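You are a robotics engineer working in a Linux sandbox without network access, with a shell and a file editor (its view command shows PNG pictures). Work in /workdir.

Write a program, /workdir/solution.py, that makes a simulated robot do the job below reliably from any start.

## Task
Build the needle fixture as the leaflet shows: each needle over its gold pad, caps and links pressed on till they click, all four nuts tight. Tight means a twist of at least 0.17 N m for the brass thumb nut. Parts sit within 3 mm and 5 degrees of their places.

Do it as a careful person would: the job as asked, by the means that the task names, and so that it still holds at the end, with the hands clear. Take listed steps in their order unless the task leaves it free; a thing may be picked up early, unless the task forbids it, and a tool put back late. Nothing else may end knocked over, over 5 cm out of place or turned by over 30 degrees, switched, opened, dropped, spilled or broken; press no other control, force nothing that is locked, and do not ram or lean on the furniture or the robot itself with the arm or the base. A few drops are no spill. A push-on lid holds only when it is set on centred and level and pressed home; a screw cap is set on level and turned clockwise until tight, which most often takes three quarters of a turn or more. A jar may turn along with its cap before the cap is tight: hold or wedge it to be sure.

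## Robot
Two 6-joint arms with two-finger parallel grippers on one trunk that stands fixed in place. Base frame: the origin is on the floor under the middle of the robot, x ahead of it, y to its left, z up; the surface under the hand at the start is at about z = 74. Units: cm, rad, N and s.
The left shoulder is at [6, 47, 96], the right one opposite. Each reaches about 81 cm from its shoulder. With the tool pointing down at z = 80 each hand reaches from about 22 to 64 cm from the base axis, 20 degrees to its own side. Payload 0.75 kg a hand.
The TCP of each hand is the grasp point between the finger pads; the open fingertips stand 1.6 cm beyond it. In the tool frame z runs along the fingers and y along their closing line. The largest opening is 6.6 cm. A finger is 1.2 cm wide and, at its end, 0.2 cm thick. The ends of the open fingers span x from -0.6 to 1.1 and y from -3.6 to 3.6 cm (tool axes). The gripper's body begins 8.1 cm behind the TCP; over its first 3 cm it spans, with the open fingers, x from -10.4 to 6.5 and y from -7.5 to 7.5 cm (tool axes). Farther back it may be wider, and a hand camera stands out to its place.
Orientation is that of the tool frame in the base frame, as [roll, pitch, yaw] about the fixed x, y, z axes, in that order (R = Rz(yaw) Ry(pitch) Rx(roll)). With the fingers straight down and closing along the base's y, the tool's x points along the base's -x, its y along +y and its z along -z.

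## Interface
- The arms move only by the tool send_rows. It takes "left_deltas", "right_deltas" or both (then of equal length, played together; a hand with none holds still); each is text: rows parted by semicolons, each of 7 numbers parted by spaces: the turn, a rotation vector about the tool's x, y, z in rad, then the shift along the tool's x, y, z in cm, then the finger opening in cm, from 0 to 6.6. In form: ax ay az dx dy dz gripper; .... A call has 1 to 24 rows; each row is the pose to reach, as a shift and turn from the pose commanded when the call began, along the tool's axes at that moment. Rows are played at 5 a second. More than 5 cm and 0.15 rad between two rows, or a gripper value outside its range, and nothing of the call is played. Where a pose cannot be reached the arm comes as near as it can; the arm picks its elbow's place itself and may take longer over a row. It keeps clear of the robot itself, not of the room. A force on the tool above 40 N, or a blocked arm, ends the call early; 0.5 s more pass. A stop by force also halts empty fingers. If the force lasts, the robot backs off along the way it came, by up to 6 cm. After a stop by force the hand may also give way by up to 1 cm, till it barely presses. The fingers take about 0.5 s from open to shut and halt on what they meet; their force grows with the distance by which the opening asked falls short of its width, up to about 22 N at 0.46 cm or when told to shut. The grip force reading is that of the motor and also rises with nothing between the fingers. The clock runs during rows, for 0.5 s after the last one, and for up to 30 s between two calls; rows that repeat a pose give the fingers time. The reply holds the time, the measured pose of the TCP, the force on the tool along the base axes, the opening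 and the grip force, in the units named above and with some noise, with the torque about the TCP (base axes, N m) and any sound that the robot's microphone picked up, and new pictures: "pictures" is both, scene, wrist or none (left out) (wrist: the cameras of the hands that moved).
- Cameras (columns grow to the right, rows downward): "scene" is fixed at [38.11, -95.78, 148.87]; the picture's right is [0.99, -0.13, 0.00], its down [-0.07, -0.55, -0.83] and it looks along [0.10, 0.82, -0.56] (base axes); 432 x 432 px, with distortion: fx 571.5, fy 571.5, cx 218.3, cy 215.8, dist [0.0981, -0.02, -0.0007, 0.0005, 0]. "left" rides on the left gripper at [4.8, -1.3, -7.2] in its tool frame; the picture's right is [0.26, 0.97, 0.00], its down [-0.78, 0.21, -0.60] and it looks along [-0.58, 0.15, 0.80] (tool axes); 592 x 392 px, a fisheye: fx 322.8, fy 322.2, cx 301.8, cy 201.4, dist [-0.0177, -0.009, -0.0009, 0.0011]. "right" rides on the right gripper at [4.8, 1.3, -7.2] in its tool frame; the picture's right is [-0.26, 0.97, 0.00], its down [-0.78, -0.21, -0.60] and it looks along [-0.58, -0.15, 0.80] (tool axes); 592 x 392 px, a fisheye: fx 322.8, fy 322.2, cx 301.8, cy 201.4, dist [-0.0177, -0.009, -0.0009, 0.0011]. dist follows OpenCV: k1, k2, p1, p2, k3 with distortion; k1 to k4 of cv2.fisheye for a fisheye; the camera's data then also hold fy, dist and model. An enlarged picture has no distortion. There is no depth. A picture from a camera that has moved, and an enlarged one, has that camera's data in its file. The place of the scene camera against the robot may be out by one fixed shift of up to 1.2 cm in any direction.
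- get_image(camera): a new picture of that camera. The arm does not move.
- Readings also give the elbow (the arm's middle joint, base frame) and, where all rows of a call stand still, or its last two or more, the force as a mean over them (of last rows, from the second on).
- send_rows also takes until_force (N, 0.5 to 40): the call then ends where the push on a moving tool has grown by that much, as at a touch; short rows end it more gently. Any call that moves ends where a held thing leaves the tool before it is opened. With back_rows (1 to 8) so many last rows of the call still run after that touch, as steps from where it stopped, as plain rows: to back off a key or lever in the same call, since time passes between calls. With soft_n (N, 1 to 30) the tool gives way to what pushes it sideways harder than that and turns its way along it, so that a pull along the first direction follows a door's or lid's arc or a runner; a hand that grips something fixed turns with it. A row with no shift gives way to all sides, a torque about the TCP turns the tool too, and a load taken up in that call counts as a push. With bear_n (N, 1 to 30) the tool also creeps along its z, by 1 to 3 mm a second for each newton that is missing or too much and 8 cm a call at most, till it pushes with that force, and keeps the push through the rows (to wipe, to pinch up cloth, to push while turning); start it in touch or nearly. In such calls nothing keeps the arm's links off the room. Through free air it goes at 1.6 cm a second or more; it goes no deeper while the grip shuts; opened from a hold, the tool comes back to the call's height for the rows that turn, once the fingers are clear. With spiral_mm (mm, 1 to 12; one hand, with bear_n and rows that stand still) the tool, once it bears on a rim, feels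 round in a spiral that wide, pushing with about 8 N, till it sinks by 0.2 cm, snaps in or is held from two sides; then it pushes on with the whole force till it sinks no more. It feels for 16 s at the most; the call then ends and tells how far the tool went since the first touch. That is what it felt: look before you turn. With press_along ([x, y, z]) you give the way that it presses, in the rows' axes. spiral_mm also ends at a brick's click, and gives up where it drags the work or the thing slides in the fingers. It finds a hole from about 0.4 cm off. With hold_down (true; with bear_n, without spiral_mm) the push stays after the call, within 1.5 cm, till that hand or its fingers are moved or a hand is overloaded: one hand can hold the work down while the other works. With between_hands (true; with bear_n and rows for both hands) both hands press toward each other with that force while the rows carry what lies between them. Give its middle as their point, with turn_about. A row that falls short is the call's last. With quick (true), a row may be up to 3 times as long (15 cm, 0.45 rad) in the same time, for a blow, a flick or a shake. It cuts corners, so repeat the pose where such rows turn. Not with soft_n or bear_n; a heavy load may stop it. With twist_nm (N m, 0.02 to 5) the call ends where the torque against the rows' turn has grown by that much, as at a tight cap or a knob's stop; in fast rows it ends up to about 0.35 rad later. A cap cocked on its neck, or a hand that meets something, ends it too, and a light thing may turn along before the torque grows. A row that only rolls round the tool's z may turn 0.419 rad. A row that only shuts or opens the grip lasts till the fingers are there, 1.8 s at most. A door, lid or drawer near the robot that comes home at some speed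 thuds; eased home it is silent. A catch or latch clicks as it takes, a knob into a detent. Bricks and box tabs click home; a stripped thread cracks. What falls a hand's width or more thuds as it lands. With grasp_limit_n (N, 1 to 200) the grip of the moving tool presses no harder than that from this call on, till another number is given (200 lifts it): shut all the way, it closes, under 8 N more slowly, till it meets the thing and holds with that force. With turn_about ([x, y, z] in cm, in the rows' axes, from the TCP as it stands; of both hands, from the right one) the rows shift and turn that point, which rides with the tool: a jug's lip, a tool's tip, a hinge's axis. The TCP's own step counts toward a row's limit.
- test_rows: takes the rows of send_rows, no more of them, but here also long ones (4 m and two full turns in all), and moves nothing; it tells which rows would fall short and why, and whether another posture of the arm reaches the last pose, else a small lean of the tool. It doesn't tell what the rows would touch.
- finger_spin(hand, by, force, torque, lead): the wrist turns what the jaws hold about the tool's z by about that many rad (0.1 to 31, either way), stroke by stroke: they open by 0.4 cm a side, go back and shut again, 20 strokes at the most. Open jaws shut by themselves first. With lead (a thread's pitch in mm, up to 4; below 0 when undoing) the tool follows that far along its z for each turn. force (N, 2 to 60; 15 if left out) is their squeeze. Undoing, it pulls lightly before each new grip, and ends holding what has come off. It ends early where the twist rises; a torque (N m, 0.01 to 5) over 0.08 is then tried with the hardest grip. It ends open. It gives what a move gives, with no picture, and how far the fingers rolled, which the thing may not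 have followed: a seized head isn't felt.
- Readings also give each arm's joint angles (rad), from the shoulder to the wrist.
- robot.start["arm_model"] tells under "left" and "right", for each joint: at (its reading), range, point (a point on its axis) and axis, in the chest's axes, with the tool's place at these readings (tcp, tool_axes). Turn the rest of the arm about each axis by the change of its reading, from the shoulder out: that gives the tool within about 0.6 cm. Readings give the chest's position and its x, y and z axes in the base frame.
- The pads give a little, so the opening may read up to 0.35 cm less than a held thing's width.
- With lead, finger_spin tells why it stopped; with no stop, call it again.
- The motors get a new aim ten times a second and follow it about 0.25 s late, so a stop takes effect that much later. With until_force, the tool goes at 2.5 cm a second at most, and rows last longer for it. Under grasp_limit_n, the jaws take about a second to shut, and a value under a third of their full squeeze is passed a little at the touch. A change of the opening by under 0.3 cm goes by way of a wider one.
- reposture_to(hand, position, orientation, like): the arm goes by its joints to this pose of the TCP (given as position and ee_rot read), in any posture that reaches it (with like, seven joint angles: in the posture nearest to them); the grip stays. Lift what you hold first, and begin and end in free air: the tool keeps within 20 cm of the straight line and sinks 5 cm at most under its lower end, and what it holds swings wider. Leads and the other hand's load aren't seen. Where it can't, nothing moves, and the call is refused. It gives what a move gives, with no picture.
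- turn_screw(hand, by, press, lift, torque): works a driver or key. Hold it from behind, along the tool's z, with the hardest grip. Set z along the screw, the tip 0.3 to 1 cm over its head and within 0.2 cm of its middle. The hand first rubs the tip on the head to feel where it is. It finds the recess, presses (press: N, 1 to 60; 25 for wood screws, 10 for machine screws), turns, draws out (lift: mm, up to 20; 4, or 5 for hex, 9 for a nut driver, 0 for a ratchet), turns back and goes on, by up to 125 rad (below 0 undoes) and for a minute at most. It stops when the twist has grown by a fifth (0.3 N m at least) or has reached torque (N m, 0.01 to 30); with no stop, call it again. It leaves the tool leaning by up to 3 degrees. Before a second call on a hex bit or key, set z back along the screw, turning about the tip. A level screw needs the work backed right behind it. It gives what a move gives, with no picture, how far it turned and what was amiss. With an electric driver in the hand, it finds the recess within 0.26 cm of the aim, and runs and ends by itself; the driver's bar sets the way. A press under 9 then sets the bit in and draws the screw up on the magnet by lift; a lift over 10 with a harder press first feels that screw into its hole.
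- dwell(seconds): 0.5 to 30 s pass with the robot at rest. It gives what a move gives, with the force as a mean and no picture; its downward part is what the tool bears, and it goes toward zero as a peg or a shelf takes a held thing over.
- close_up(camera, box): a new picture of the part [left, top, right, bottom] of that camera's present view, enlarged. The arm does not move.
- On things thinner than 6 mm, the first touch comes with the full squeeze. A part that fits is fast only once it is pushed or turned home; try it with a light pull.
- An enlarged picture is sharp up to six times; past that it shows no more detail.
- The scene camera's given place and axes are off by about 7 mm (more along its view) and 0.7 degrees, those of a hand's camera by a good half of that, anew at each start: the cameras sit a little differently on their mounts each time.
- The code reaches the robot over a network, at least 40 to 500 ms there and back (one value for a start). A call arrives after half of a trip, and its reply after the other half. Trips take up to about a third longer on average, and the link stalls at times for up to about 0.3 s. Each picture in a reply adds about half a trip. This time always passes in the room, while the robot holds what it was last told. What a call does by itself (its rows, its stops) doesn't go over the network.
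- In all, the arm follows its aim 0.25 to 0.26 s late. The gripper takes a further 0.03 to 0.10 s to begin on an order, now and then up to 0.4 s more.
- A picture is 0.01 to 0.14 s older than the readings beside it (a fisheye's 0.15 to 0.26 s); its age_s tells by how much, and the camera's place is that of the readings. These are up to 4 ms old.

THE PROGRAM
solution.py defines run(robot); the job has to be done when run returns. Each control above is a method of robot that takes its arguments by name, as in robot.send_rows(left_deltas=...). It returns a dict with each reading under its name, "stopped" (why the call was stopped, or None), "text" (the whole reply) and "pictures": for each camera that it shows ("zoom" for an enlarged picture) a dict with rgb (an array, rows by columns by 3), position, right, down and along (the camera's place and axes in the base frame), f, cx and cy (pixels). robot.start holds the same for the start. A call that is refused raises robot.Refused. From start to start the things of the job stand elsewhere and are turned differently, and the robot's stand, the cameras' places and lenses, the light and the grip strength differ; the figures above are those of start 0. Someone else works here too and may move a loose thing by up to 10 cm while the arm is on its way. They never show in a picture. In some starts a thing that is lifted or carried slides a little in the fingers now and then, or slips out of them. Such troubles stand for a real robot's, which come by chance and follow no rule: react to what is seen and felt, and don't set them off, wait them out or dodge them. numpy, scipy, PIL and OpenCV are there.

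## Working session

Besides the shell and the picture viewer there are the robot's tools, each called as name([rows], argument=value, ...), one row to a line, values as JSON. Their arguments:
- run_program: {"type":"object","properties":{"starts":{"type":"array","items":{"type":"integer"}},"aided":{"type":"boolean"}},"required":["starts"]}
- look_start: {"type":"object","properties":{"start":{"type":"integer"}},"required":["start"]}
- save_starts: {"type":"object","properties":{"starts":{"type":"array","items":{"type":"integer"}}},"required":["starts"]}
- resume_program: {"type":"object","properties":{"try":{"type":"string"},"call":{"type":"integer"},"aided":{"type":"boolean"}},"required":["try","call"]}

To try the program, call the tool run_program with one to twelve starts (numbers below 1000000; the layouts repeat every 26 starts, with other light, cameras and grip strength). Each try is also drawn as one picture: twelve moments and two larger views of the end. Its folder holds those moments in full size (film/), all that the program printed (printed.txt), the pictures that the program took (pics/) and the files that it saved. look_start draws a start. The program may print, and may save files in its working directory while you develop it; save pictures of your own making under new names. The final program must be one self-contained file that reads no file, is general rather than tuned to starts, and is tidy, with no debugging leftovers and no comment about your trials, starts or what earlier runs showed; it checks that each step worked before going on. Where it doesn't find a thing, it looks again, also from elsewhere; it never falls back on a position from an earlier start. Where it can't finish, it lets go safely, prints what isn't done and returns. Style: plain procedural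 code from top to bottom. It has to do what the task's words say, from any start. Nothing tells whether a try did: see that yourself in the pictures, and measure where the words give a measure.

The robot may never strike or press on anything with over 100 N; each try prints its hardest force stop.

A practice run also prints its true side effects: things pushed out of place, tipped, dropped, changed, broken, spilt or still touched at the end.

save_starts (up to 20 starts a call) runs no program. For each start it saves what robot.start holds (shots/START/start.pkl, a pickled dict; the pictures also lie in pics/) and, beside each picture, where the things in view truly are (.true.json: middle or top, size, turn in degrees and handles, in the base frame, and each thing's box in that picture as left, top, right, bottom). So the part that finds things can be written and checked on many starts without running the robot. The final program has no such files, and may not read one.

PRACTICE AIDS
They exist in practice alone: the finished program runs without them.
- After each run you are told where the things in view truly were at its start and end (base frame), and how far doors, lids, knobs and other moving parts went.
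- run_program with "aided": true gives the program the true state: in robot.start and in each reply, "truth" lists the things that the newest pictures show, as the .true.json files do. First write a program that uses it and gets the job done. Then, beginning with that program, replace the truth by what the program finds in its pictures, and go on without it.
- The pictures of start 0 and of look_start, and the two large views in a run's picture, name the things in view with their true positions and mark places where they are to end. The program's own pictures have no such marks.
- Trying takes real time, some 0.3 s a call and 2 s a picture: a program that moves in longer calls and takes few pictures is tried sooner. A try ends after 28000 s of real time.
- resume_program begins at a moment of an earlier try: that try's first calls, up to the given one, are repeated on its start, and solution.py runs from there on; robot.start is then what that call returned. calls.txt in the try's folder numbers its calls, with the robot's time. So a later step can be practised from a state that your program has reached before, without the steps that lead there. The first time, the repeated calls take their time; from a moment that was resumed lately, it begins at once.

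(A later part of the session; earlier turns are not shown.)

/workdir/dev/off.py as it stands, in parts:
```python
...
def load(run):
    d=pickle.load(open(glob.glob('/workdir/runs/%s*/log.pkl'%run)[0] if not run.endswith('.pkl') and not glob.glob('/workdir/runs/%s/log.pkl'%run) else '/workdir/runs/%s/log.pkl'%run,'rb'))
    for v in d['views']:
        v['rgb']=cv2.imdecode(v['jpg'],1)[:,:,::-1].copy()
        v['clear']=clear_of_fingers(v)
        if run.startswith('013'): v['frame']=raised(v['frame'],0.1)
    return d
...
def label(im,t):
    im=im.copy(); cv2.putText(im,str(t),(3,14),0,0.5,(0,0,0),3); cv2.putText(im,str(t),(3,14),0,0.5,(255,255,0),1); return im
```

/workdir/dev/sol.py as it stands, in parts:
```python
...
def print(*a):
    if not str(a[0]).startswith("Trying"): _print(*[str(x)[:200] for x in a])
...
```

```bash
cd /workdir; cat src/40_calibrate* src/45_start*
```

```text
# ---------------------------------------------------------------- the base as a measure

def find_dots(view, scale=30):
    """Bright dots on the blue plate, for a view whose frame is given in the base's axes."""
    low, high = -PLATE_HALF - 1.5, PLATE_HALF + 1.5
    image, pixels = from_above(view, low, high, 0, scale)
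    light = image[..., 0] * np.float32(0.6) + image[..., 1] * np.float32(0.4)
    blob = cv2.GaussianBlur(light, (0, 0), 1.5) - cv2.GaussianBlur(light, (0, 0), 3.5)
    light = cv2.GaussianBlur(light, (0, 0), 1.2)
    ring = cv2.circle(np.zeros((13, 13), np.uint8), (6, 6), 6, 1, 1)
    ground = cv2.medianBlur(image, 15).astype(int)
    dot = ((blob == cv2.dilate(blob, np.ones((5, 5)))) & (blob > 2) & (light - cv2.dilate(light, ring) > 6)
           & (ground[..., 2] > ground[..., 0] + 15) & inside(view, pixels))
    i, j = np.nonzero(dot[1:-1, 1:-1])
    i, j = i + 1, j + 1
    di = (blob[i + 1, j] - blob[i - 1, j]) / (4 * blob[i, j] - 2 * blob[i + 1, j] - 2 * blob[i - 1, j] + 1e-6)
    dj = (blob[i, j + 1] - blob[i, j - 1]) / (4 * blob[i, j] - 2 * blob[i, j + 1] - 2 * blob[i, j - 1] + 1e-6)
    points = np.c_[low[0] + (i + di) / scale, low[1] + (j + dj) / scale, np.zeros(len(i))]
    return points, project(view, points)


def match_dots(points, slack, turns, scales):
    """The pairs of seen and printed dots that most agree on one shift."""
    best = (np.zeros(0, int), np.zeros(0, int))
    middle = points.mean(axis=0)
    for turn in turns:
        for scale in scales:
            shifts = (DOTS[None] - (scale * (points - middle) @ rot_z(turn).T + middle)[:, None])[..., :2]
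            i, j = np.nonzero(np.abs(shifts).max(axis=2) < slack)
            if len(i) <= len(best[0]):
                continue
            tree = cKDTree(shifts[i, j])
            agree = tree.query_ball_point(tree.data[tree.query_ball_point(tree.data, 0.13, return_length=True).argmax()], 0.16)
            if len(agree) > len(best[0]):
                best = (i[agree], j[agree])
    return best


def sight_plate(view, plate, rough=False):
    """The camera's frame in the base's axes, measured from the dots, with its information; or None."""
    prior = T = inv(plate) @ view["frame"]
    spread = np.repeat([2.0, 0.08] if rough else [0.5, 0.01], 3)
    points, pixels = find_dots(seen_from(view, T))
    if len(points) < 6:
        return None
    if rough:
        i, j = match_dots(points, 3.0, np.radians(np.arange(-9, 9.1, 1.5)), (0.92, 0.96, 1.0, 1.04, 1.08))
    else:
        i, j = match_dots(points, 0.7, np.radians([0, -1, 1]), (1.0,))
    for tolerance in (0.3, 0.2, 0.12, 0.08) if rough else (0.15, 0.08):
        if len(i) < 6:
            return None

        def miss(x):
            moved = T @ step_frame(x)
            error = project(seen_from(view, moved), DOTS[j]) - pixels[i]
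            return error.ravel() / 0.3, frame_step(inv(prior) @ moved) / spread

        x, information = solve(miss, np.zeros(6), 30 * tolerance, rounds=5)
        T = T @ step_frame(x)
        points, pixels = find_dots(seen_from(view, T)) if rough else (points, pixels)
        if not len(points):
            return None
        gaps = np.linalg.norm(project(seen_from(view, T), DOTS)[None] - pixels[:, None], axis=2)
        size = view["f"] / np.linalg.norm(points - T[:3, 3], axis=1)
        i = np.nonzero(gaps.min(axis=1) < tolerance * size)[0]
        j = gaps.argmin(axis=1)[i]
    if len(i) < (18 if rough else 7):
        return None
    return {"frame": T, "information": information, "count": len(i), "read": view["read"], "q": view["q"]}


def refit(bench, arm, move_plate):
    """Fits the arm's errors, and the base's place if asked, to all the arm's sights of the base."""
    plate = bench["plate"]
    sights = arm["sights"][:12] + arm["sights"][12:][-12:]
    joints = [read_joints(arm, s["read"] @ inv(arm["mount"]), s["q"]) for s in sights]
    weights = [np.linalg.cholesky(inv(inv(s["information"]) + np.diag(ARM_NOISE ** 2))).T for s in sights]
    count = len(ERROR_SPREAD)

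    def placed(x):
        return plate @ flat_frame(x[count], x[count + 1], 0, x[count + 2])

    def miss(x):
        parts = []
        for sight, q, weight in zip(sights, joints, weights):
            where = placed(x) if sight["plate"] is plate else sight["plate"]
            parts.append(weight @ frame_step(inv(where @ sight["frame"]) @ true_camera(arm, q, x[:count])))
        return np.concatenate(parts), np.r_[x[:count] / ERROR_SPREAD, x[count:] / (3.0 if move_plate else 1e-4)]

    x, _ = solve(miss, np.r_[arm["errors"], 0, 0, 0], 8.0, rounds=4 if len(sights) < 5 else 2)
    arm["errors"] = x[:count]
    plate[:] = placed(x)
    arm["reach"] = upright_reach(arm, plate[:3, 3])


def find_plate(views):
    """The base's rough frame: the place and turn at which a plate covers the most blue and the least grey."""
    low, high, scale = np.array([20, -50]), np.array([85, 50]), 2
    blue = 0
    for view in views:
        image, pixels = from_above(view, low, high, PLATE_TOP, scale)
        r, g, b = image.astype(int).transpose(2, 0, 1)
        grey = image.min(axis=2) > 0.75 * image.max(axis=2)
        blue = blue + shown(view, pixels) * np.select([(b > 1.35 * r + 10) & (b > 1.12 * g), grey], [1.0, -0.4], 0.3)
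    blue = np.clip(blue, -0.4, 1).astype(np.float32)
    best = (0.33, None)
    for yaw in np.radians(np.arange(-88, 90, 4)):
        x, y = np.mgrid[-30:31, -30:31] / scale
        local = np.abs(np.stack([x, y], axis=2) @ rot_z(yaw)[:2, :2])
        within = (local < PLATE_HALF).all(axis=2)
        rim = (local < PLATE_HALF + 1.5).all(axis=2) & ~within
        score = cv2.filter2D(blue, -1, ((within * 1.0 - rim) / within.sum()).astype(np.float32))
        if score.max() > best[0]:
            i, j = np.unravel_index(score.argmax(), score.shape)
            best = (score.max(), flat_frame(low[0] + i / scale, low[1] + j / scale, PLATE_TOP, yaw))
    return best[1]


def plate_corners(plate, extra=0.0, z=0.0):
    x, y = PLATE_HALF + extra
    return apply(plate, [[x, y, z], [-x, y, z], [-x, -y, z], [x, -y, z]])


# ---------------------------------------------------------------- the fingers as a measure

def measure_fingers(arm, view):
    """Finds the fingertips' frame against the camera from the outline of the open fingers."""
    view = dict(view, smooth=softened(view, 0.8))
    edges = []
    for side in (-1, 1):
        near, far, outer, back, front = finger_points(FINGER_OUTLINE, side, view["width"])
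        edges += [line(near, far, 0.06), line(outer, (outer + back) / 2, 0.08), line(far, front, 0.12)]
    edges = np.concatenate(edges)
    nominal = inv(frame(TIP_IN_TOOL)) @ arm["mount"]
    dark = cv2.GaussianBlur(np.log(view["smooth"].mean(axis=2) + 10), (0, 0), 3.0)
    centres = np.array([finger_points([[0, 0.3, -1.0]], np.sign(e[1]), view["width"])[0] for e in edges])

    def contrast(shift):
        own = seen_from(view, shifted(nominal, shift))
        pixels = project(own, edges[:, :3])
        along = project(own, edges[:, :3] + 0.01 * edges[:, 3:]) - pixels
        across = along[:, ::-1] * [-1, 1] / np.linalg.norm(along, axis=1, keepdims=True)
        across *= np.sign(((pixels - project(own, centres)) * across).sum(axis=1))[:, None]
        sides = sample(dark, np.array([pixels + 5 * across, pixels - 5 * across]))
        return np.clip(sides[0] - sides[1], -0.7, 0.7).mean()

    grid = np.mgrid[-1.2:1.3:0.2, -1.0:1.1:0.2, -1.5:1.6:0.25].reshape(3, -1).T
    T = shifted(nominal, max(grid, key=contrast))
    for reach in (14, 8, 4, 2):
        pixels, across, found = find_edges(seen_from(view, T), edges, reach)

        def miss(x):
            moved = step_frame(x) @ T
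            error = ((project(seen_from(view, moved), edges[found, :3]) - pixels[found]) * across[found]).sum(axis=1)
            off = np.r_[moved[:3, 3] - nominal[:3, 3], rot_vector(moved[:3, :3] @ nominal[:3, :3].T)]
            return error, off / np.repeat([0.6, 0.005], 3)

        x, _ = solve(miss, np.zeros(6), reach / 4)
        share = (np.abs(miss(x)[0]) < 1.0).sum() / len(edges)
        T = step_frame(x) @ T
    if share > 0.6:
        arm["tip"] = inv(T)
    return share > 0.6


# ---------------------------------------------------------------- getting about

def heading_to(arm, point):
    offset = np.asarray(point)[:2] - arm["points"][1, :2]
    return np.arctan2(offset[1], offset[0])


def reach_to(arm, point):
    return np.linalg.norm(np.asarray(point)[:2] - arm["points"][1, :2])


def viewpoint(arm, target, distance, ahead, lean=0.0, turn=0.0, roll=0.0):
    """The fingertips' frame from which the camera sees target so far off, at an angle ahead of the fingers."""
    hand = hand_frame((0, 0, 0), heading_to(arm, target) + turn, lean) @ frame(R=rot([roll, 0, 0]))
    camera = inv(arm["tip"])[:3, 3]
    way = np.array([-np.sin(ahead), -camera[1] / 10, np.cos(ahead)])
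    return shifted(hand, target - hand[:3, :3] @ (camera + distance * way))


def straight_path(arm, q, tip):
    """Joint angles along the straight line from where q puts the fingertips to the frame tip."""
    start, path = true_tip(arm, q), []
    step = frame_step(inv(start) @ tip)
    count = int(max(np.linalg.norm(step[:3]) / 2.5, np.linalg.norm(step[3:]) / 0.2)) + 1
    for t in np.linspace(0, 1, count + 1)[1:]:
        q = joints_for(arm, blend(start, tip, t), q)
        if margin_of(arm, q) < -0.25:
            raise RuntimeError("out of the %s arm's reach" % arm["side"])
        path.append(q)
    return path


def glide(robot, arm, tip, stride=2.5, grip=None):
    follow(robot, arm, straight_path(arm, arm["q"], tip), stride, grip)


def lifted(tip):
    return raised(tip, max(0.0, CARRY - tip[2, 3]))


def move_over(robot, arm, tip, grip=None):
    """Goes up, across and down to tip."""
    path = straight_path(arm, arm["q"], lifted(true_tip(arm)))
    if arm["adrift"]:
        follow(robot, arm, path)
        take_command(robot, arm, arm["q"])
        path = [arm["q"]]
    ends = [path[-1], joints_for(arm, lifted(tip))]
    if ends[1] is None:
        raise RuntimeError("out of the %s arm's reach" % arm["side"])
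    for t in np.linspace(0, 1, int(np.abs(ends[1] - ends[0]).max() / 0.5) + 2)[1:-1]:
        q = ends[0] + t * (ends[1] - ends[0])
        higher = joints_for(arm, lifted(true_tip(arm, q)), q)
        path.append(higher if margin_of(arm, higher) > 0 else q)
    follow(robot, arm, path + [ends[1]] + straight_path(arm, ends[1], tip), 4.0, grip)


def home_of(arm):
    place = np.array([28, 38 * arm["sign"], 98])
    return hand_frame(place, heading_to(arm, place))


def send_home(robot, arms):
    for arm in arms:
        if np.linalg.norm((true_tip(arm) - home_of(arm))[:3, 3]) > 5:
            move_over(robot, arm, home_of(arm))
            arm["adrift"] = True


def call_on(robot, bench, arm):
    """Gets the other arm out of this one's way."""
    send_home(robot, [other for other in bench["arms"] if other is not arm])
    return arm


def nearest_arm(bench, point):
    return min(bench["arms"], key=lambda arm: reach_to(arm, point))


def view_from(robot, arm, target, distance, ahead, lean=0.0, turn=0.0, roll=0.0):
    """Takes the camera to a viewpoint, leaning further if it is out of reach."""
    for more in np.radians([0, 8, 16, 24, 32, 40, 48]):
        tip = viewpoint(arm, target, distance, ahead, lean + more, turn, roll)
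        tip = lifted(tip)
        if margin_of(arm, joints_for(arm, tip)) > 0.02:
            move_over(robot, arm, tip, OPEN)
            return True
    return False


# ---------------------------------------------------------------- finding the base, and each arm's errors

def start_view(robot, arm):
    picture = robot.start["pictures"][arm["side"]]
    return new_view(picture, arm, picture_frame(picture))


def add_sight(bench, arm, view, rough=False):
    sight = sight_plate(view, bench["plate"], rough)
    if sight is not None:
        arm["sights"].append(dict(sight, plate=bench["plate"]))
    return sight


def locate_base(robot, bench, arm, guess):
    """Finds the base near guess by its colour and then by its dots."""
    for distance, lean, turn in ((36, 0.0, 0.0), (32, 0.3, -0.4), (40, 0.2, 0.4)):
        if not view_from(robot, arm, guess, distance, 0.55, lean, turn):
            continue
        plate = find_plate([look(robot, arm)])
        if plate is None:
            continue
        guess = plate[:3, 3]
        view = look(robot, arm, plate_corners(plate))
        for turn in np.radians([0, 15, -15, 180, 90, -90]):
            sight = sight_plate(view, plate @ frame(R=rot_z(turn)), rough=True)
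            if sight is not None:
                seen = view["frame"] @ inv(sight["frame"])
                bench["plate"] = flat_frame(seen[0, 3], seen[1, 3], PLATE_TOP, yaw_of(seen))
                arm["sights"].append(dict(sight, plate=bench["plate"]))
                refit(bench, arm, True)
                return True
    return False


def calibrate(robot, bench, arm, move_plate, count):
    """Looks at the base from several sides and fits the arm's errors to what is seen; gives the views that counted."""
    views = []
    for pose in CALIBRATION_VIEWS:
        if len(views) < count and view_from(robot, arm, bench["plate"][:3, 3], *pose):
            view = look(robot, arm, plate_corners(bench["plate"], -1.0))
            if add_sight(bench, arm, view, rough=len(arm["sights"]) < 3) or add_sight(bench, arm, view, rough=True):
                views.append(view)
                refit(bench, arm, move_plate)
    return views


def look_down(robot, arm, target, turn=0.0):
    """A wide picture of the table round target, or None if the arm can't get over it."""
    target = np.r_[target[:2], TABLE]
    if not view_from(robot, arm, target, 34, 0.33, 0.0, turn):
        return None
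    return dict(look(robot, arm, [target], least=140), target=target)
```

```bash
cd /workdir; cat src/90_run*; cat src/80_drag*; ls runs/*026*/ | head -20; cat dev/n.sh; cat dev/off.py; cat dev/hook.py
```

```text
# ---------------------------------------------------------------- the job

def get_ready(robot, bench):
    """Measures the fingers and the arms, finds the base and takes stock of the parts."""
    arms = bench["arms"]
    measured = [measure_fingers(arm, start_view(robot, arm)) for arm in arms]
    plate = find_plate([start_view(robot, arm) for arm in arms])
    for arm in arms:
        take_command(robot, arm, joints_for(arm, home_of(arm)))
    ahead = np.array([50.0, 0.0, PLATE_TOP]) if plate is None else plate[:3, 3]
    for arm, done in zip(arms, measured):
        for turn in (0.0, 0.4, -0.4):
            if not done and view_from(robot, call_on(robot, bench, arm), ahead + [-8, 16 * arm["sign"], 0], 22, 0.4, 0, turn):
                done = measure_fingers(arm, look(robot, arm))
                note("fingers again", done)  #D
    find_base(robot, bench, arms[0], ahead)
    for arm in arms:
        views = calibrate(robot, bench, call_on(robot, bench, arm), arm is arms[0], 7)
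        note("calibrated", arm["side"], len(views), bench["plate"][:2, 3].round(1))  #D
        if len(views) < 3:
            raise LookupError("the %s camera doesn't make out the base" % arm["side"])
        arm["table"] = table_colour(views, bench["plate"])
    bench["first plate"] = bench["plate"].copy()
    survey(robot, bench, apply(bench["plate"], np.c_[SURVEY, np.zeros(len(SURVEY))]), SHAPES)
    note("stock", *["%s:%.2f" % (part["kind"].replace(" ", "_"), part["merit"]) for part in bench["parts"]])  #D
    for kind in SHAPES:
        if lacking(bench, kind):
            search(robot, bench, kind)
    snapshot(bench)  #D


def go_on(robot, bench):
    """Does the one thing that is most pressing."""
    free_hands(robot, bench)
    if bench["base lost"]:
        find_base(robot, bench, nearest_arm(bench, bench["plate"][:3, 3]), bench["plate"][:3, 3])
    elif bench["lost"]:
        search(robot, bench, bench["lost"].pop())
    elif out_of_reach(bench, bench["plate"]) > (0.6 if len(bench["fitted"]) > 2 else 0.0) and not fits_from_afar(bench):
        bring_base(robot, bench)
    elif bench["placed"]:
        secure(robot, bench)
    else:
        fit_next(robot, bench)


def build(robot, bench):
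    """Goes through the leaflet, trying again after each mishap as long as there is progress."""
    idle = 0
    while len(bench["fitted"]) < len(STEPS) and idle < (30 if len(bench["fitted"]) > 2 else 50):
        done = len(bench["fitted"])
        checkpoint(bench)  #D
        try:
            go_on(robot, bench)
        except (RuntimeError, ValueError, robot.Refused) as trouble:
            print("Trying again:", trouble)
            if "force" in str(trouble):
                bench["missed"] += bench["missed"][-1:] * 3
                idle += 3
            note("TROUBLE", trouble, traceback.format_exc() if isinstance(trouble, ValueError) else "")  #D
        idle = 0 if len(bench["fitted"]) > done else idle + 1


def stand_clear(robot, bench):
    """Lets go of whatever is held and takes both hands away."""
    for _ in range(3):
        try:
            free_hands(robot, bench)
            send_home(robot, bench["arms"])
            return
        except (RuntimeError, ValueError, robot.Refused) as trouble:
            print("Trying again:", trouble)


def run(robot):
    cv2.setNumThreads(1)
    bench = {
        "arms": [new_arm(robot, side) for side in ("right", "left")],
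        "parts": [], "fitted": [], "lost": [], "last seen": {}, "missed": [], "tried": [], "placed": None, "refits": 0,
        "free": np.zeros(MAP_SIZE, bool), "reserved": np.zeros(MAP_SIZE, bool),
        "solid": np.ones((len(LEVELS), MAP_SIZE[0] // 2, MAP_SIZE[1] // 2), bool),
    }
    BENCH.append(bench)  #D
    for arm in bench["arms"]:
        take_reply(arm, robot.start)
    try:
        get_ready(robot, bench)
        build(robot, bench)
    except (LookupError, RuntimeError, ValueError, robot.Refused) as trouble:
        print("Stopped:", trouble)
        note("STOPPED", traceback.format_exc())  #D
    stand_clear(robot, bench)
    left = [part["kind"] + " (in place, but not felt to be fast)" for part in bench["fitted"] if not part["fast"]]
    left += [kind for kind, _, _ in STEPS[len(bench["fitted"]):]]
    print("Not done: " + ", ".join(left) if left else "The fixture is built.")


# ---------------------------------------------------------------- bringing the base into reach

def upright_reach(arm, toward):
    """How far from its shoulder the arm can turn a nut."""
    heading, radii = heading_to(arm, toward), np.arange(45, 65, 0.1)
    tips = np.tile(hand_frame((0, 0, PLATE_TOP + 4.3), heading), (len(radii), 1, 1))
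    tips[:, :2, 3] = arm["points"][1, :2] + radii[:, None] * [np.cos(heading), np.sin(heading)]
    return radii[margin_of(arm, rough_joints(arm, tips)) > 0.06].max()


def out_of_reach(bench, plate):
    """By how much the worst of the base's places lies beyond the better arm's reach."""
    places = apply(plate, [(*at, 0) for at in STUDS + PINS + SOCKETS])[:, :2]
    return np.min([np.linalg.norm(places - arm["points"][1, :2], axis=1) - arm["reach"] for arm in bench["arms"]], axis=0).max()


def fits_from_afar(bench):
    """Whether the next part is one of the two wide ones, and a leaning hand can lay it on the base as that stands."""
    step = STEPS[len(bench["fitted"])]
    return step[0] in WIDE and any(fitting_costs(bench, arm, step, bench["plate"]).min() < 7 for arm in bench["arms"])


def dragged(plate, handle, shift):
    """The base's frame once a point of it is drawn on by a small shift; the rest trails behind."""
    at = apply(plate, handle)
    lever = (at - plate[:3, 3]) / np.linalg.norm(handle)
    return frame(at + shift, rot_z(np.cross(lever, shift)[2] / 18)) @ frame(-at) @ plate


def swept_by(plates):
    swept = np.zeros(MAP_SIZE, np.uint8)
    for plate in plates:
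        cv2.fillConvexPoly(swept, np.transpose(cells_of(plate_corners(plate))[::-1]).astype(np.int32), 1)
    return swept > 0


def handle_for(bench, arm):
    """The frame and the grips of the corner socket on the arm's side, or of the link once that covers it."""
    for part in bench["fitted"]:
        if "link" in part["kind"] and part["goal"][1, 3] * arm["sign"] > 0:
            return part["goal"], grips_for(part["kind"])
    return flat_frame(*SOCKETS[0 if arm["sign"] > 0 else -1], 0), grips_for("socket")


def room_round(bench, handle, parts):
    """The obstacles round a handle, without the handle itself."""
    base = {"solids": [solid for solid in BASE["solids"] if solid[:2] != tuple(handle[:2, 3])]}
    fitted = on_base(dict(bench, fitted=[part for part in bench["fitted"] if part["goal"] is not handle]), bench["plate"])[1:]
    return obstacles([(base, bench["plate"])] + fitted + shapes_of(parts), bench["clutter"])


def pull_costs(arm, handle, grips, plates, layers):
    """For each grip its cost, least with a finger behind the handle, and through how many of the frames it can pull."""
    tips = np.tile(plates[0] @ handle @ grips["frame"], (len(plates), 1, 1, 1))
    shifts = ((np.array(plates) - plates[0]) @ handle)[:, :3, 3]
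    tips[..., :3, 3] += shifts[:, None]
    counts = np.cumprod(margin_of(arm, rough_joints(arm, tips)) > 0.03, axis=0).sum(axis=0)
    across = 1 - np.abs(tips[0, :, :3, 1] @ shifts[1])
    costs = hand_costs(arm, tips[0], grips, layers) + grips["cost"] + 5 * across + 2 * (counts < len(plates))
    return np.where(counts >= min(6, len(plates)), costs, np.inf), counts


def plan_drag(bench):
    """The best straight pull on a corner of the base: its cost, the arm and the base's frames on the way."""
    passable = bench["free"].astype(np.uint8)
    passable[max(0, bench["front edge"] - int(3.0 / CELL)):bench["front edge"]] = 1
    room = cv2.distanceTransform(passable, cv2.DIST_L2, 5) * CELL
    footprints = [heights(shapes_of([part])) > 0 for part in bench["parts"]]
    ways = [(np.inf, None, None)]
    for arm in bench["arms"]:
        handle, grips = handle_for(bench, arm)
        layers = room_round(bench, handle, [])
        for angle in np.radians(np.arange(-10, 100, 4)):
            plates, way = [bench["plate"]], np.array([-np.cos(angle), arm["sign"] * np.sin(angle), 0])
            while len(plates) < 36 and out_of_reach(bench, plates[-1]) > -1.2:
                plates.append(dragged(plates[-1], handle[:3, 3], way))
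            effort = pull_costs(arm, handle, grips, plates, layers)[0].min()
            while out_of_reach(bench, plates[-1]) < -0.3:
                fresh = swept_by(plates) & ~swept_by(plates[:1])
                near = widened(fresh, 1.0) > 0
                turn = abs(yaw_of(inv(bench["first plate"]) @ plates[-1]))
                cost = (effort + 0.15 * len(plates) + 4 * max(0.0, 1.2 + out_of_reach(bench, plates[-1]))
                        + 40 * max(0.0, turn - 0.35) + sum((near & footprint).any() for footprint in footprints)
                        + 5 * max(0.0, 1.5 - room[fresh].min()) + 3 * CELL ** 2 * (room[fresh] == 0).sum())
                ways.append((cost, arm, plates))
                plates = plates[:-1]
    return min(ways, key=lambda way: way[0])


def find_base(robot, bench, arm, guess):
    """Finds the base anew, near guess first."""
    TAG[0] = "base"  #D
    call_on(robot, bench, arm)
    if not any(locate_base(robot, bench, arm, guess + shift) for shift in ([0, 0, 0], [0, -15, 0], [0, 15, 0])):
        raise LookupError("the base is not to be found")
    bench.update({"planned plate": bench["plate"], "base lost": False})


def bring_base(robot, bench):
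    """Clears one part out of the base's way or, once the way is clear, draws the base into reach."""
    cost, arm, plates = plan_drag(bench)
    if not np.isfinite(cost):
        raise LookupError("the base can't be brought into reach")
    bench["planned plate"], bench["reserved"] = plates[-1], widened(swept_by(plates), 1.0) > 0
    in_way = [part for part in bench["parts"] if (bench["reserved"] & (heights(shapes_of([part])) > 0)).any()]
    note("drag plan %.1f" % cost, arm["side"], len(plates), plates[-1][:2, 3].round(1), "%.0f" % np.degrees(yaw_of(plates[-1])), [part["kind"] for part in in_way])  #D
    if in_way:
        relay(robot, bench, max(in_way, key=lambda part: radius_of(SHAPES[part["kind"]])))
        return
    TAG[0] = "drag"  #D
    handle, grips = handle_for(bench, arm)
    costs, counts = pull_costs(arm, handle, grips, plates, room_round(bench, handle, bench["parts"]))
    if not np.isfinite(costs.min()):
        corner = (plates[0] @ handle)[:3, 3]
        relay(robot, bench, min(bench["parts"], key=lambda part: np.linalg.norm(place_of(part) - corner)))
        return
    grip, plates = grips[costs.argmin()], plates[:counts[costs.argmin()]]
    note("  pull", len(plates), "cost %.1f" % costs.min(), "lean %.0f" % np.degrees(np.pi - lean_of(grip["frame"])), "along %.2f" % abs((plates[0] @ handle @ grip["frame"])[:3, 1] @ ((plates[1] - plates[0]) @ handle)[:3, 3]))  #D
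    call_on(robot, bench, arm)
    move_over(robot, arm, vantage(arm, plates[0] @ handle @ grip["frame"], 8.0, 0.0), OPEN)
    _, seen = sight_base(robot, bench, arm, apply(plates[0], handle[:3, 3] * [0.6, 0.7, 0]))
    if np.linalg.norm(((seen - plates[0]) @ handle)[:3, 3]) > 1.5:
        return
    if not close_on(robot, arm, bench["plate"] @ handle @ grip["frame"], grip):
        raise RuntimeError("the fingers didn't get hold of the base")
    end = shifted(true_tip(arm), ((plates[-1] - plates[0]) @ handle)[:3, 3] - [0, 0, 0.3])
    bench["base lost"] = True
    try:
        glide(robot, arm, shifted(blend(true_tip(arm), end, 0.1), [0, 0, -0.25]), 0.7)
        for lag in (0.0, 1.0):
            glide(robot, arm, shifted(end, lag * miss_of(arm, end) * [1, 1, 0]), 0.7)
            note("  dragged", miss_of(arm, end).round(2), st(arm))  #D
        glide(robot, arm, true_tip(arm))
    finally:
        bench["plate"] = shifted(plates[-1], -miss_of(arm, end) * [1, 1, 0])
        bench["reserved"] = np.zeros(MAP_SIZE, bool)
        let_go(robot, arm, grip["opening"])
    find_base(robot, bench, arm, bench["plate"][:3, 3])
    calibrate(robot, bench, arm, True, 3)
    note("base at", bench["plate"][:2, 3].round(1), "%.0f" % np.degrees(yaw_of(bench["plate"])), "out %.1f" % out_of_reach(bench, bench["plate"]))  #D
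runs/026_start29/:
calls.txt
film
film.png
log.pkl
notes.txt
pics
printed.txt
solution.py

runs/026_start38/:
calls.txt
film
film.png
log.pkl
notes.txt
pics
printed.txt
solution.py

#!/bin/bash
# n.sh run/start from to [filter-out]
awk -v a=$2 -v b=$3 '$1>=a && $1<=b' /workdir/runs/${1/\//_start}/notes.txt | grep -v -E "${4:-^$}" | sed -E 's/^ *([0-9]+) +[0-9]+/\1/; s/  +/ /g; s/\[ /[/g; s/ \]/]/g; s/stopped in row//; s/\(the readings.*//; s/; the commanded pose.*//' | cut -c1-${W:-150}
import sys, pickle, time, glob, json
sys.path.insert(0,'/workdir/dev')
import os
os.environ["OPENBLAS_NUM_THREADS"]="1"
from sol import *
from builtins import print
cv2.setNumThreads(1)
from vis import show, plot, scatter
np.set_printoptions(precision=3, suppress=True, linewidth=170)
def load(run):
    d=pickle.load(open(glob.glob('/workdir/runs/%s*/log.pkl'%run)[0] if not run.endswith('.pkl') and not glob.glob('/workdir/runs/%s/log.pkl'%run) else '/workdir/runs/%s/log.pkl'%run,'rb'))
    for v in d['views']:
        v['rgb']=cv2.imdecode(v['jpg'],1)[:,:,::-1].copy()
        v['clear']=clear_of_fingers(v)
        if run.startswith('013'): v['frame']=raised(v['frame'],0.1)
    return d
def sm(v):
    if 'smooth' not in v: v['smooth']=cv2.GaussianBlur(v['rgb'].astype(np.float32),(0,0),0.8)
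    return v
def dots_on(v,P,col=(255,0,255),im=None,r=1):
    im=v['rgb'].copy() if im is None else im
    for u in project(v,np.asarray(P)[:,:3]):
        if abs(u).max()<5000: cv2.circle(im,(int(u[0]*16),int(u[1]*16)),int(r*16),col,-1,cv2.LINE_AA,4)
    return im
def label(im,t):
    im=im.copy(); cv2.putText(im,str(t),(3,14),0,0.5,(0,0,0),3); cv2.putText(im,str(t),(3,14),0,0.5,(255,255,0),1); return im


import resource, pickle, time, traceback, copy
np.set_printoptions(precision=2, suppress=True, linewidth=250)
LOG = []
TAG = [""]
TIMES = {}
NOTES = []
BENCH = []
SPY = []
SNAP = {}
T0 = time.time()
class Spy:
    def __init__(self, robot):
        self._r = robot; self.start = robot.start; self.Refused = robot.Refused; self.last = robot.start; self.calls = 0
    def __getattr__(self, name):
        f = getattr(self._r, name)
        def g(**k):
            if time.time() - T0 > LIMIT[0]: raise TimeoutError("time")
            t = time.time(); r = f(**k); self.last = r; self.calls += 1
            e = TIMES.setdefault(name, [0, 0.0]); e[0] += 1; e[1] += time.time() - t
            for l in r["text"].split("\n"):
                if l.startswith("heard"): note("   ", l)
            return r
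        return g
LIMIT = [7000]
def note(*a):
    NOTES.append("%4d %4d " % (SPY[0].calls if SPY else 0, time.time() - T0) + " ".join(str(x) for x in a))
SENT = []
_send = send
def send(robot, arm, steps, grips, **o):
    aim = arm["aim"] @ step_frame(np.array(steps[-1], float)); r = _send(robot, arm, steps, grips, **o); s = arm["side"]
    SENT.append(dict(call=robot.calls, side=s, tag=TAG[0], q=arm["q"], cmd=read_joints(arm, aim, arm["q"]), tip=true_tip(arm), w=arm["width"], stopped=r,
                     F=np.r_[arm["reply"][s + "_contact_force"], arm["reply"][s + "_moment"]]))
    return r
_print = print
def print(*a):
    if not str(a[0]).startswith("Trying"): _print(*[str(x)[:200] for x in a])
_look = look
def look(robot, arm, *a, **k):
    view = _look(robot, arm, *a, **k)
    rec = {x: y for x, y in view.items() if x not in ("smooth", "rgb", "clear")}
    rec.update(jpg=cv2.imencode(".jpg", view["rgb"][:, :, ::-1], [cv2.IMWRITE_JPEG_QUALITY, 93])[1], side=arm["side"], tag=TAG[0], n=len(LOG),
               truth=robot.last.get("truth"), call=robot.calls, held=copy.deepcopy(arm["held"]), plate=np.array(BENCH[0].get("plate", np.eye(4))))
    view["n"] = len(LOG)
    LOG.append(rec)
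    return view
_look_down = look_down
def look_down(robot, arm, target, turn=0.0):
    view = _look_down(robot, arm, target, turn)
    if view is not None: LOG[-1]["target"] = target
    return view
NAME={'board nest':'nest','red test board':'board','steel pillar':'pillar','white retaining cap':'cap','brass thumb nut':'nut'}
def kind_of(n): return NAME.get(n,n.replace('needle ','').replace('supply ',''))
def truth_of(robot, kind):
    th = robot.last.get("truth") or []
    b = [t for t in th if t["name"] == "fixture base"]
    if not b: return ""
    P = inv(flat_frame(b[0]["centre"][0], b[0]["centre"][1], 75.1, np.radians(b[0]["yaw"] + 90)))
    out = [apply(P, t["centre"]).round(2) for t in th if kind_of(t["name"]) == kind]
    return "truth " + " ".join(str(c) for c in out if abs(c[0]) < 9 and abs(c[1]) < 11)
def st(arm):
    r = arm["reply"]; s = arm["side"]
    return "w %.2f F %s Mz %.2f %s" % (arm["width"], np.array(r[s + "_contact_force"]).round(0), r[s + "_moment"][2], (r["stopped"] or "")[:60])
def plain(bench):
    return copy.deepcopy(dict(bench, arms=[{k: v for k, v in a.items() if k != "reply"} for a in bench["arms"]]))
import zlib
def checkpoint(bench):
    if SPY: SNAP[SPY[0].calls] = zlib.compress(pickle.dumps(plain(bench)), 3)
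def snapshot(bench):
    SNAP["ready"] = plain(bench)
_run = run
def run(robot):
    robot = Spy(robot); SPY.append(robot)
    try:
        _run(robot)
    except Exception:
        note("CRASH", traceback.format_exc()); print("CRASH", traceback.format_exc()[-400:])
    print("troubles", sum("TROUBLE" in n for n in NOTES), "cpu", round(time.process_time()), "wall", round(time.time() - T0), "MB", resource.getrusage(0).ru_maxrss // 1024)
    open("notes.txt", "w").write("\n".join(NOTES) + "\n")
    pickle.dump(dict(views=LOG, bench=plain(BENCH[0]), snap=SNAP, sent=SENT, truth=robot.start.get("truth")), open("log.pkl", "wb"))
```

```bash
cd /workdir/dev; cat ../runs/026_start61/notes.txt | cut -c1-200 | head -30; cat s1.py; python3 - <<'E'
from off import *
d=load('026_start61')
print([(v['n'],v['call'],v['tag'],v['side']) for v in d['views']])
print([t for t in d['truth'] if 'base' in t['name']])
ims=[label(cv2.resize(v['rgb'],(444,294)),v['n']) for v in d['views']]
while len(ims)%3: ims.append(ims[0]*0)
im=np.vstack([np.hstack(ims[i:i+3]) for i in range(0,len(ims),3)])
cv2.imwrite('/workdir/pics/m.png',im[:,:,::-1])
E
```

```text
  22   89 STOPPED Traceback (most recent call last):
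  File "solution.py", line 2480, in run
    get_ready(robot, bench)
    ~~~~~~~~~^^^^^^^^^^^^^^
  File "solution.py", line 2409, in get_ready
    find_base(robot, bench, arms[0], ahead)
    ~~~~~~~~~^^^^^^^^^^^^^^^^^^^^^^^^^^^^^^
  File "solution.py", line 2346, in find_base
    raise LookupError("the base is not to be found")
LookupError: the base is not to be found

from off import *
# usage: s1.py size cols run:n,n,n run:tag ...
size,cols=int(sys.argv[1]),int(sys.argv[2]); ims=[]
for arg in sys.argv[3:]:
    run,sel=arg.split(':')[:2]; raw=arg.count(':')>1
    d=pickle.load(open('/workdir/runs/%s/log.pkl'%run.replace('/','_start'),'rb'))
    for v in d['views']:
        if (sel[0].isdigit() and str(v['n']) in sel.split(',')) or (not sel[0].isdigit() and sel in v['tag']):
            v['rgb']=cv2.imdecode(v['jpg'],1)[:,:,::-1].copy(); im=v['rgb']
            if 'fit' in v:
                k,T=v['fit']
                if raw:
                    c=cut_out(dict(v,clear=np.ones(im.shape[:2],np.float32)),apply(T,middle_of(SHAPES[k])),radius_of(SHAPES[k])+float(arg.split(':')[2]),size/2/(radius_of(SHAPES[k])+float(arg.split(':')[2])))
                    c['rgb']=c['rgb'].clip(0,255).astype(np.uint8); v=dict(v,**c); v.pop('model',0); v.pop('fy',0)
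                im=dots_on(v,edges_from(SHAPES[k],T,v['frame'][:3,3]),r=1.0)
            ims.append(label(cv2.resize(im,(size,size*im.shape[0]//im.shape[1]),interpolation=cv2.INTER_AREA),'%s %d %s'%(run,v['n'],v['tag'])))
show(ims,cols)
[(0, 4, 'base', 'right'), (1, 6, 'base', 'right'), (2, 8, 'base', 'right'), (3, 10, 'base', 'right'), (4, 12, 'base', 'right'), (5, 14, 'base', 'right'), (6, 16, 'base', 'right'), (7, 17, 'base', 'right'), (8, 19, 'base', 'right'), (9, 20, 'base', 'right'), (10, 22, 'base', 'right')]
[{'name': 'fixture base', 'centre': [55.5, 8.5, 76.5], 'size': [20.0, 15.0, 5.1], 'yaw': -90.0, 'tilt': 0, 'foot_top_z': [74.0, 79.1]}]
```

View /workdir/pics/m.png

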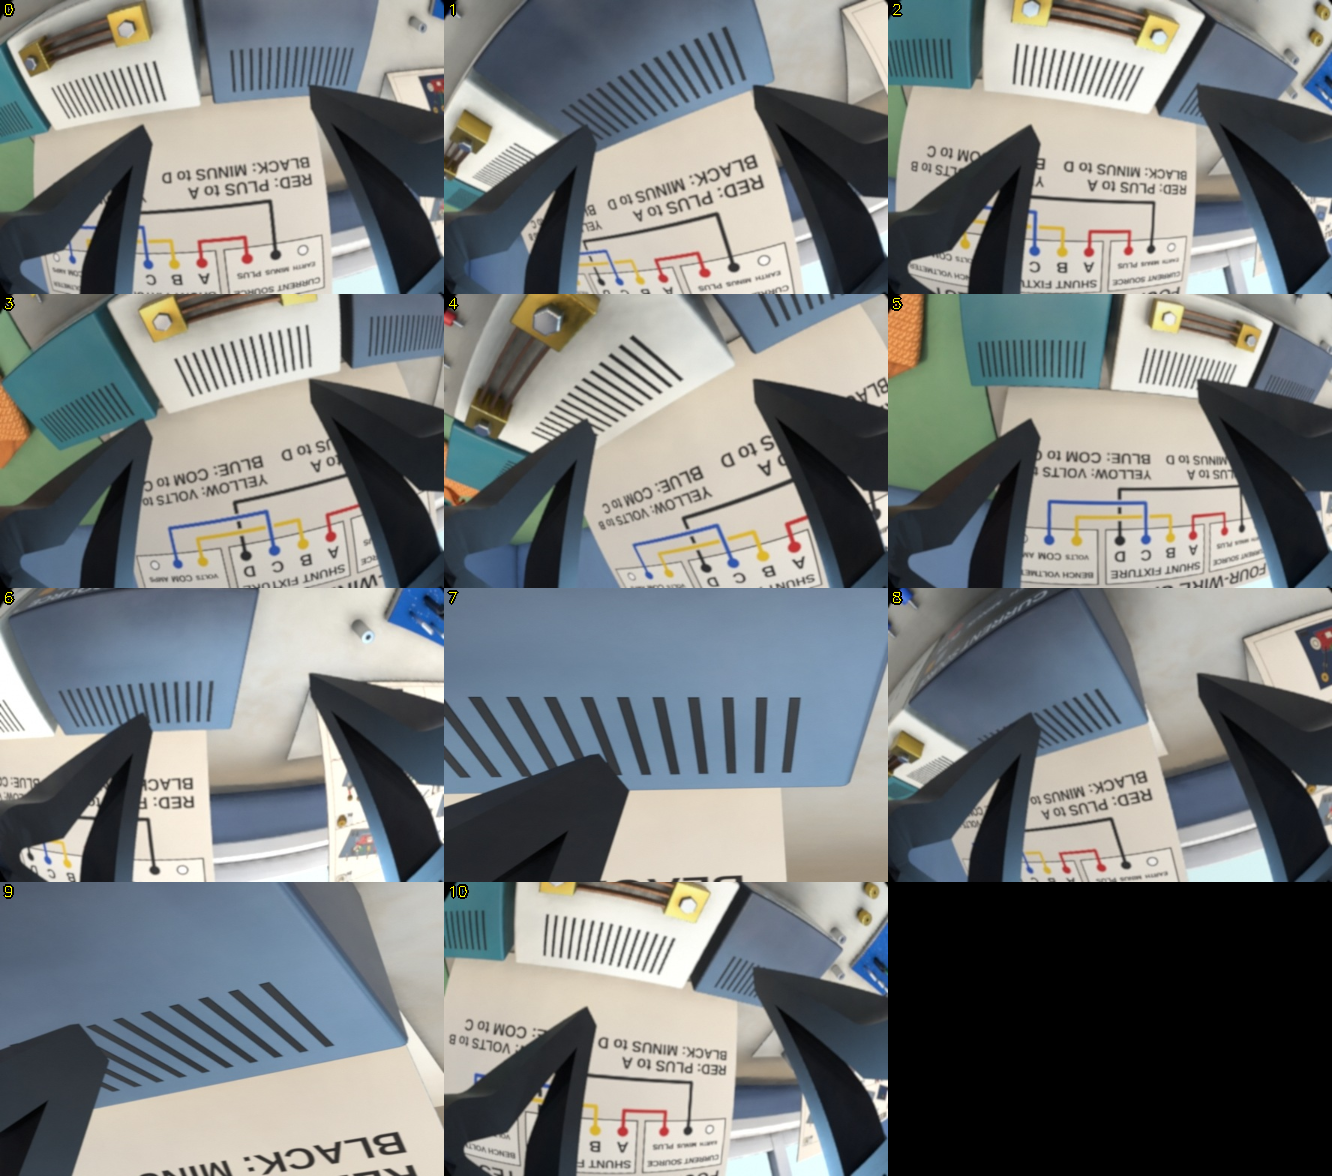

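```bash
cd /workdir; ls shots | tr '\n' ' '; ls runs/026_start61/pics | head; cat src/00_head.py src/30_camera.py
```

```text
0 1 10 11 12 13 14 15 16 17 18 19 2 3 4 5 6 7 8 9 000_left.json
000_left.png
000_right.json
000_right.png
000_scene.json
000_scene.png
006_right.json
006_right.png
008_right.json
008_right.png
"""Builds the needle fixture.  Lengths are in cm and angles in rad."""
from functools import cache
from itertools import product

import cv2
import numpy as np
from numpy.linalg import inv
from scipy import fft
from scipy.spatial import cKDTree
from scipy.spatial.transform import Rotation

# The arms.
JOINTS = [0, 1, 3, 4, 5, 6]
OPEN = 6.6
TIP_IN_TOOL = (0.3, 0.0, 1.6)
LAG_LOW = np.array([-2.5, -0.66, -13.0, -3.0, -4.0, -2.5]) / 1000
LAG_HIGH = np.array([2.5, -0.1, -3.0, 3.0, 3.0, 2.5]) / 1000
STIFFNESS = 28500
ERROR_SPREAD = np.array([0.015, 0.01, 0.02, 0.05, 0.05, 0.05, 0.7, 0.7, 0.7, 0.006, 0.006, 0.006,
                         0.7, 0.7, 0.4, 0.006, 0.006, 0.003, 0.004, 0.006, 0.006])
ARM_NOISE = np.repeat([0.02, 0.001], 3)
# One finger, from the middle of its tip's inner edge: its outline, and solids that hold it.
FINGER_OUTLINE = [[0.495, 0.018, 0.018], [-0.495, 0.0, -0.018], [0.486, 0.175, 0.049],
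                  [1.123, 1.51, -3.1], [-1.601, 0.307, -3.1]]
FINGER_HULLS = [
    [[0.5, 0, 0], [-0.5, 0, 0], [0.5, 0.18, 0.05], [-0.5, 0.18, 0.05], [1.35, 0.4, -4.2], [1.35, 2.0, -4.2],
     [-2.0, 0.4, -4.2], [-2.0, 2.0, -4.2]],
    [[1.5, 0.4, -4.2], [1.5, 3.0, -4.2], [-2.0, 0.4, -4.2], [-2.0, 3.0, -4.2], [2.0, 0.4, -7.5], [2.0, 3.0, -7.5],
     [-3.0, 0.6, -7.5], [-3.0, 3.0, -7.5]],
]
# Points on the gripper's body, its motor and its camera, and on their way in.
HAND_BODY = [point for xs, half, count, zs in (((-3, 0, 2.5), 7.5, 7, (-9.7,)), ((-3, 2.5), 7.5, 5, (-12.7, -17.7)),
                                               ((-7.5, -5.2), 2.0, 3, (-9.7,)), ((-10.4,), 2.0, 3, (-11, -18)),
                                               ((3.5,), 2.8, 3, (-7.3,)), ((6.5,), 2.8, 3, (-8.5, -11, -16.5)))
             for point in product(xs, np.linspace(-half, half, count), zs)]

# The pictures: the least slope of an edge, and the merits from which a part is faint, likely, found and sure.
EDGE_SLOPE = 0.6
FAINT = 0.38
LIKELY = 0.52
FOUND = 0.57
SURE = 0.66

# The bench and the base.
TABLE = 74.0
PLATE_TOP = TABLE + 1.1
PLATE_HALF = np.array([7.5, 10.0])
CARRY = TABLE + 10
OWN_STAND = 24.0
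# Distance, angle ahead of the fingers, lean, turn and roll of the views that measure an arm.
CALIBRATION_VIEWS = [(34, 0.55, 0.1, 0.0, 0.0), (28, 0.5, 0.15, -0.6, 0.2), (25, 0.3, 0.5, -0.3, -0.2),
                     (30, 0.15, 0.6, 0.2, 0.1), (26, 0.5, 0.1, 0.5, -0.2), (38, 0.75, -0.1, 0.2, 0.0),
                     (25, 0.6, 0.0, -0.1, 0.0), (30, 0.4, 0.3, 0.4, 0.0), (30, 0.4, 0.3, -0.4, 0.0),
                     (34, 0.3, 0.5, 0.0, 0.0)]
# Places round the base over which the table is searched.
SURVEY = [(8, 0), (-6, 14), (8, 14), (8, 27), (-6, 27), (-20, 27), (-20, 14),
          (-20, 0), (-20, -14), (-20, -27), (-6, -27), (8, -27), (8, -14), (-6, -14)]
# The map of the table: its corner, its size in cells, and the heights at which it tells what is solid.
MAP_LOW = np.array([18.0, -62.0])
MAP_SIZE = (280, 496)
CELL = 0.25
LEVELS = np.arange(1.0, 15.0)


# ---------------------------------------------------------------- pictures

def project(view, points):
    """Pixels of points given in the frame in which view["frame"] is the camera."""
    T = view["frame"]
    X = (np.atleast_2d(points) - T[:3, 3]) @ T[:3, :3]
    if view.get("model") == "fisheye":
        radius = np.hypot(X[:, 0], X[:, 1]) + 1e-9
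        angle = np.arctan2(radius, X[:, 2])
        bent = np.polyval(np.r_[view["dist"][::-1], 1], np.minimum(angle, 1.3) ** 2) * angle
        plane = X[:, :2] * (bent / radius)[:, None]
    else:
        plane = X[:, :2] / np.maximum(X[:, 2:], 1e-3)
    return plane * [view["f"], view.get("fy", view["f"])] + [view["cx"], view["cy"]]


def seen_from(view, T):
    return dict(view, frame=T)


def inside(view, pixels, border=4):
    height, width = view["rgb"].shape[:2]
    return (pixels.min(axis=-1) > border) & (pixels[..., 0] < width - border) & (pixels[..., 1] < height - border)


def sample(image, pixels):
    pixels = np.clip(pixels, -1e4, 1e4).astype(np.float32)
    return cv2.remap(image, pixels[..., 0], pixels[..., 1], cv2.INTER_LINEAR, borderMode=cv2.BORDER_REPLICATE)


def look(robot, arm, points=None, least=50):
    """A picture from the hand's camera, enlarged to hold the given points."""
    if points is None:
        picture = robot.get_image(camera=arm["side"])["pictures"][arm["side"]]
    else:
        pixels = project(dict(arm["lens"], frame=true_camera(arm, arm["q"])), points)
        size = np.array(arm["size"])
        pixels = np.clip(pixels, 0, size)
        half = np.clip(np.ptp(pixels, axis=0).max() / 2, least, size.min() / 2 - 1)
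        middle = np.clip((pixels.min(axis=0) + pixels.max(axis=0)) / 2, half, size - half)
        box = np.r_[middle - half, middle + half].round().astype(int).tolist()
        picture = robot.close_up(camera=arm["side"], box=box)["pictures"]["zoom"]
    read = picture_frame(picture)
    if len(arm["mounts"]) < 8:
        arm["mounts"].append(inv(forward(arm, arm["q"])[0]) @ read)
        arm["mount"] = frame(np.median([T[:3, 3] for T in arm["mounts"]], axis=0),
                             squared_up(sum(T[:3, :3] for T in arm["mounts"])))
    arm["q"] = read_joints(arm, read @ inv(arm["mount"]), arm["q"])
    return new_view(picture, arm, true_camera(arm, arm["q"]))


def new_view(picture, arm, camera):
    view = {key: picture[key] for key in ("rgb", "f", "fy", "cx", "cy", "dist", "model") if key in picture}
    view.update(read=picture_frame(picture), q=arm["q"], frame=camera, tip=arm["tip"], width=arm["width"])
    view["clear"] = clear_of_fingers(view)
    return view


def finger_points(points, side, width):
    return np.array(points) * [1, side, 1] + [0, side * width / 2, 0]


def clear_of_fingers(view):
    """For each pixel, the angle to the nearest finger or border of the picture."""
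    mask = np.zeros(view["rgb"].shape[:2], np.uint8)
    own = seen_from(view, inv(view["tip"]))
    for side in (-1, 1):
        for hull in FINGER_HULLS:
            corners = finger_points(hull, side, view["width"])
            cloud = corners[:, None] + np.linspace(0, 1, 6)[:, None, None, None] * (corners - corners[:, None])
            pixels = np.clip(project(own, cloud.reshape(-1, 3)), -4000, 4000)
            cv2.fillConvexPoly(mask, cv2.convexHull(pixels.astype(np.int32)), 1)
    mask[[0, -1]] = mask[:, [0, -1]] = 1
    return cv2.distanceTransform(1 - mask, cv2.DIST_L2, 3) / view["f"]


def shown(view, pixels, margin=0.012):
    return sample(view["clear"], pixels if pixels.ndim == 3 else pixels[None]).reshape(pixels.shape[:-1]) > margin


def softened(view, blur):
    return cv2.GaussianBlur(view["rgb"].astype(np.float32), (0, 0), blur)


def cut_out(view, centre, radius, scale):
    """The view turned to centre and cut to radius around it, at scale pixels a cm."""
    eye = view["frame"][:3, 3]
    distance = np.linalg.norm(centre - eye)
    along = (centre - eye) / distance
    down = np.cross(along, view["frame"][:3, 0])
    down /= np.linalg.norm(down)
    half = int(radius * scale)
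    cut = {"frame": frame(eye, np.c_[np.cross(down, along), down, along]), "f": scale * distance, "cx": half, "cy": half}
    v, u = np.mgrid[-half:half + 1, -half:half + 1] / scale
    pixels = project(view, apply(cut["frame"], np.c_[u.ravel(), v.ravel(), np.full(u.size, distance)]))
    pixels = pixels.reshape(u.shape + (2,))
    shrink = np.linalg.norm(pixels[half, half + 1] - pixels[half, half])
    cut["rgb"] = sample(softened(view, 0.3 + 0.4 * shrink), pixels)
    cut["clear"] = sample(view["clear"], pixels)
    cut["clear"][[0, -1]] = cut["clear"][:, [0, -1]] = 0
    return dict(cut, smooth=softened(cut, 0.7), least=view.get("least", 0.8))


def from_above(view, low, high, z, scale):
    """The picture laid on the level plane at z; rows run along x and columns along y."""
    x, y = np.meshgrid(np.arange(low[0], high[0], 1 / scale), np.arange(low[1], high[1], 1 / scale), indexing="ij")
    pixels = project(view, np.c_[x.ravel(), y.ravel(), np.full(x.size, z)]).reshape(x.shape + (2,))
    return sample(view["rgb"], pixels), pixels


def line(a, b, spacing=0.15, trim=0.06):
    """Points along an edge, each with its direction."""
    a, b = np.array(a, float), np.array(b, float)
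    length = np.linalg.norm(b - a)
    t = np.linspace(trim / length, 1 - trim / length, max(2, int(length / spacing)))[:, None]
    return np.c_[a + (b - a) * t, np.tile((b - a) / length, (len(t), 1))]


def find_edges(view, edges, reach):
    """For each model point, the best edge in the picture within reach pixels across it."""
    pixels = project(view, edges[:, :3])
    along = project(view, edges[:, :3] + 0.01 * edges[:, 3:]) - pixels
    along /= np.linalg.norm(along, axis=1, keepdims=True) + 1e-12
    across = np.c_[-along[:, 1], along[:, 0]]
    offsets = np.arange(-reach - 2, reach + 2.1, 0.5)
    spots = pixels[:, None] + offsets[:, None] * across[:, None]
    profile = sum(sample(view["smooth"], spots + k * along[:, None]) for k in (-1.5, 0, 1.5)) / 3
    slope = np.linalg.norm(profile[:, 4:] - profile[:, :-4], axis=2) / np.sqrt(40 + profile[:, 2:-2].mean(axis=2))
    offsets, middle = offsets[3:-3], slope[:, 1:-1]
    peak = (middle >= slope[:, 2:]) & (middle > slope[:, :-2])
    best = (np.sqrt(middle) * peak * np.exp(-0.5 * (offsets / reach) ** 2)).argmax(axis=1)
    rows = np.arange(len(best))
    before, top, after = slope[rows, best], slope[rows, best + 1], slope[rows, best + 2]
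    offset = offsets[best] + 0.25 * (after - before) / (2 * top - before - after + 1e-6) * peak[rows, best]
    found = peak[rows, best] & (top > EDGE_SLOPE) & inside(view, pixels)
    return pixels + offset[:, None] * across, across, found
```

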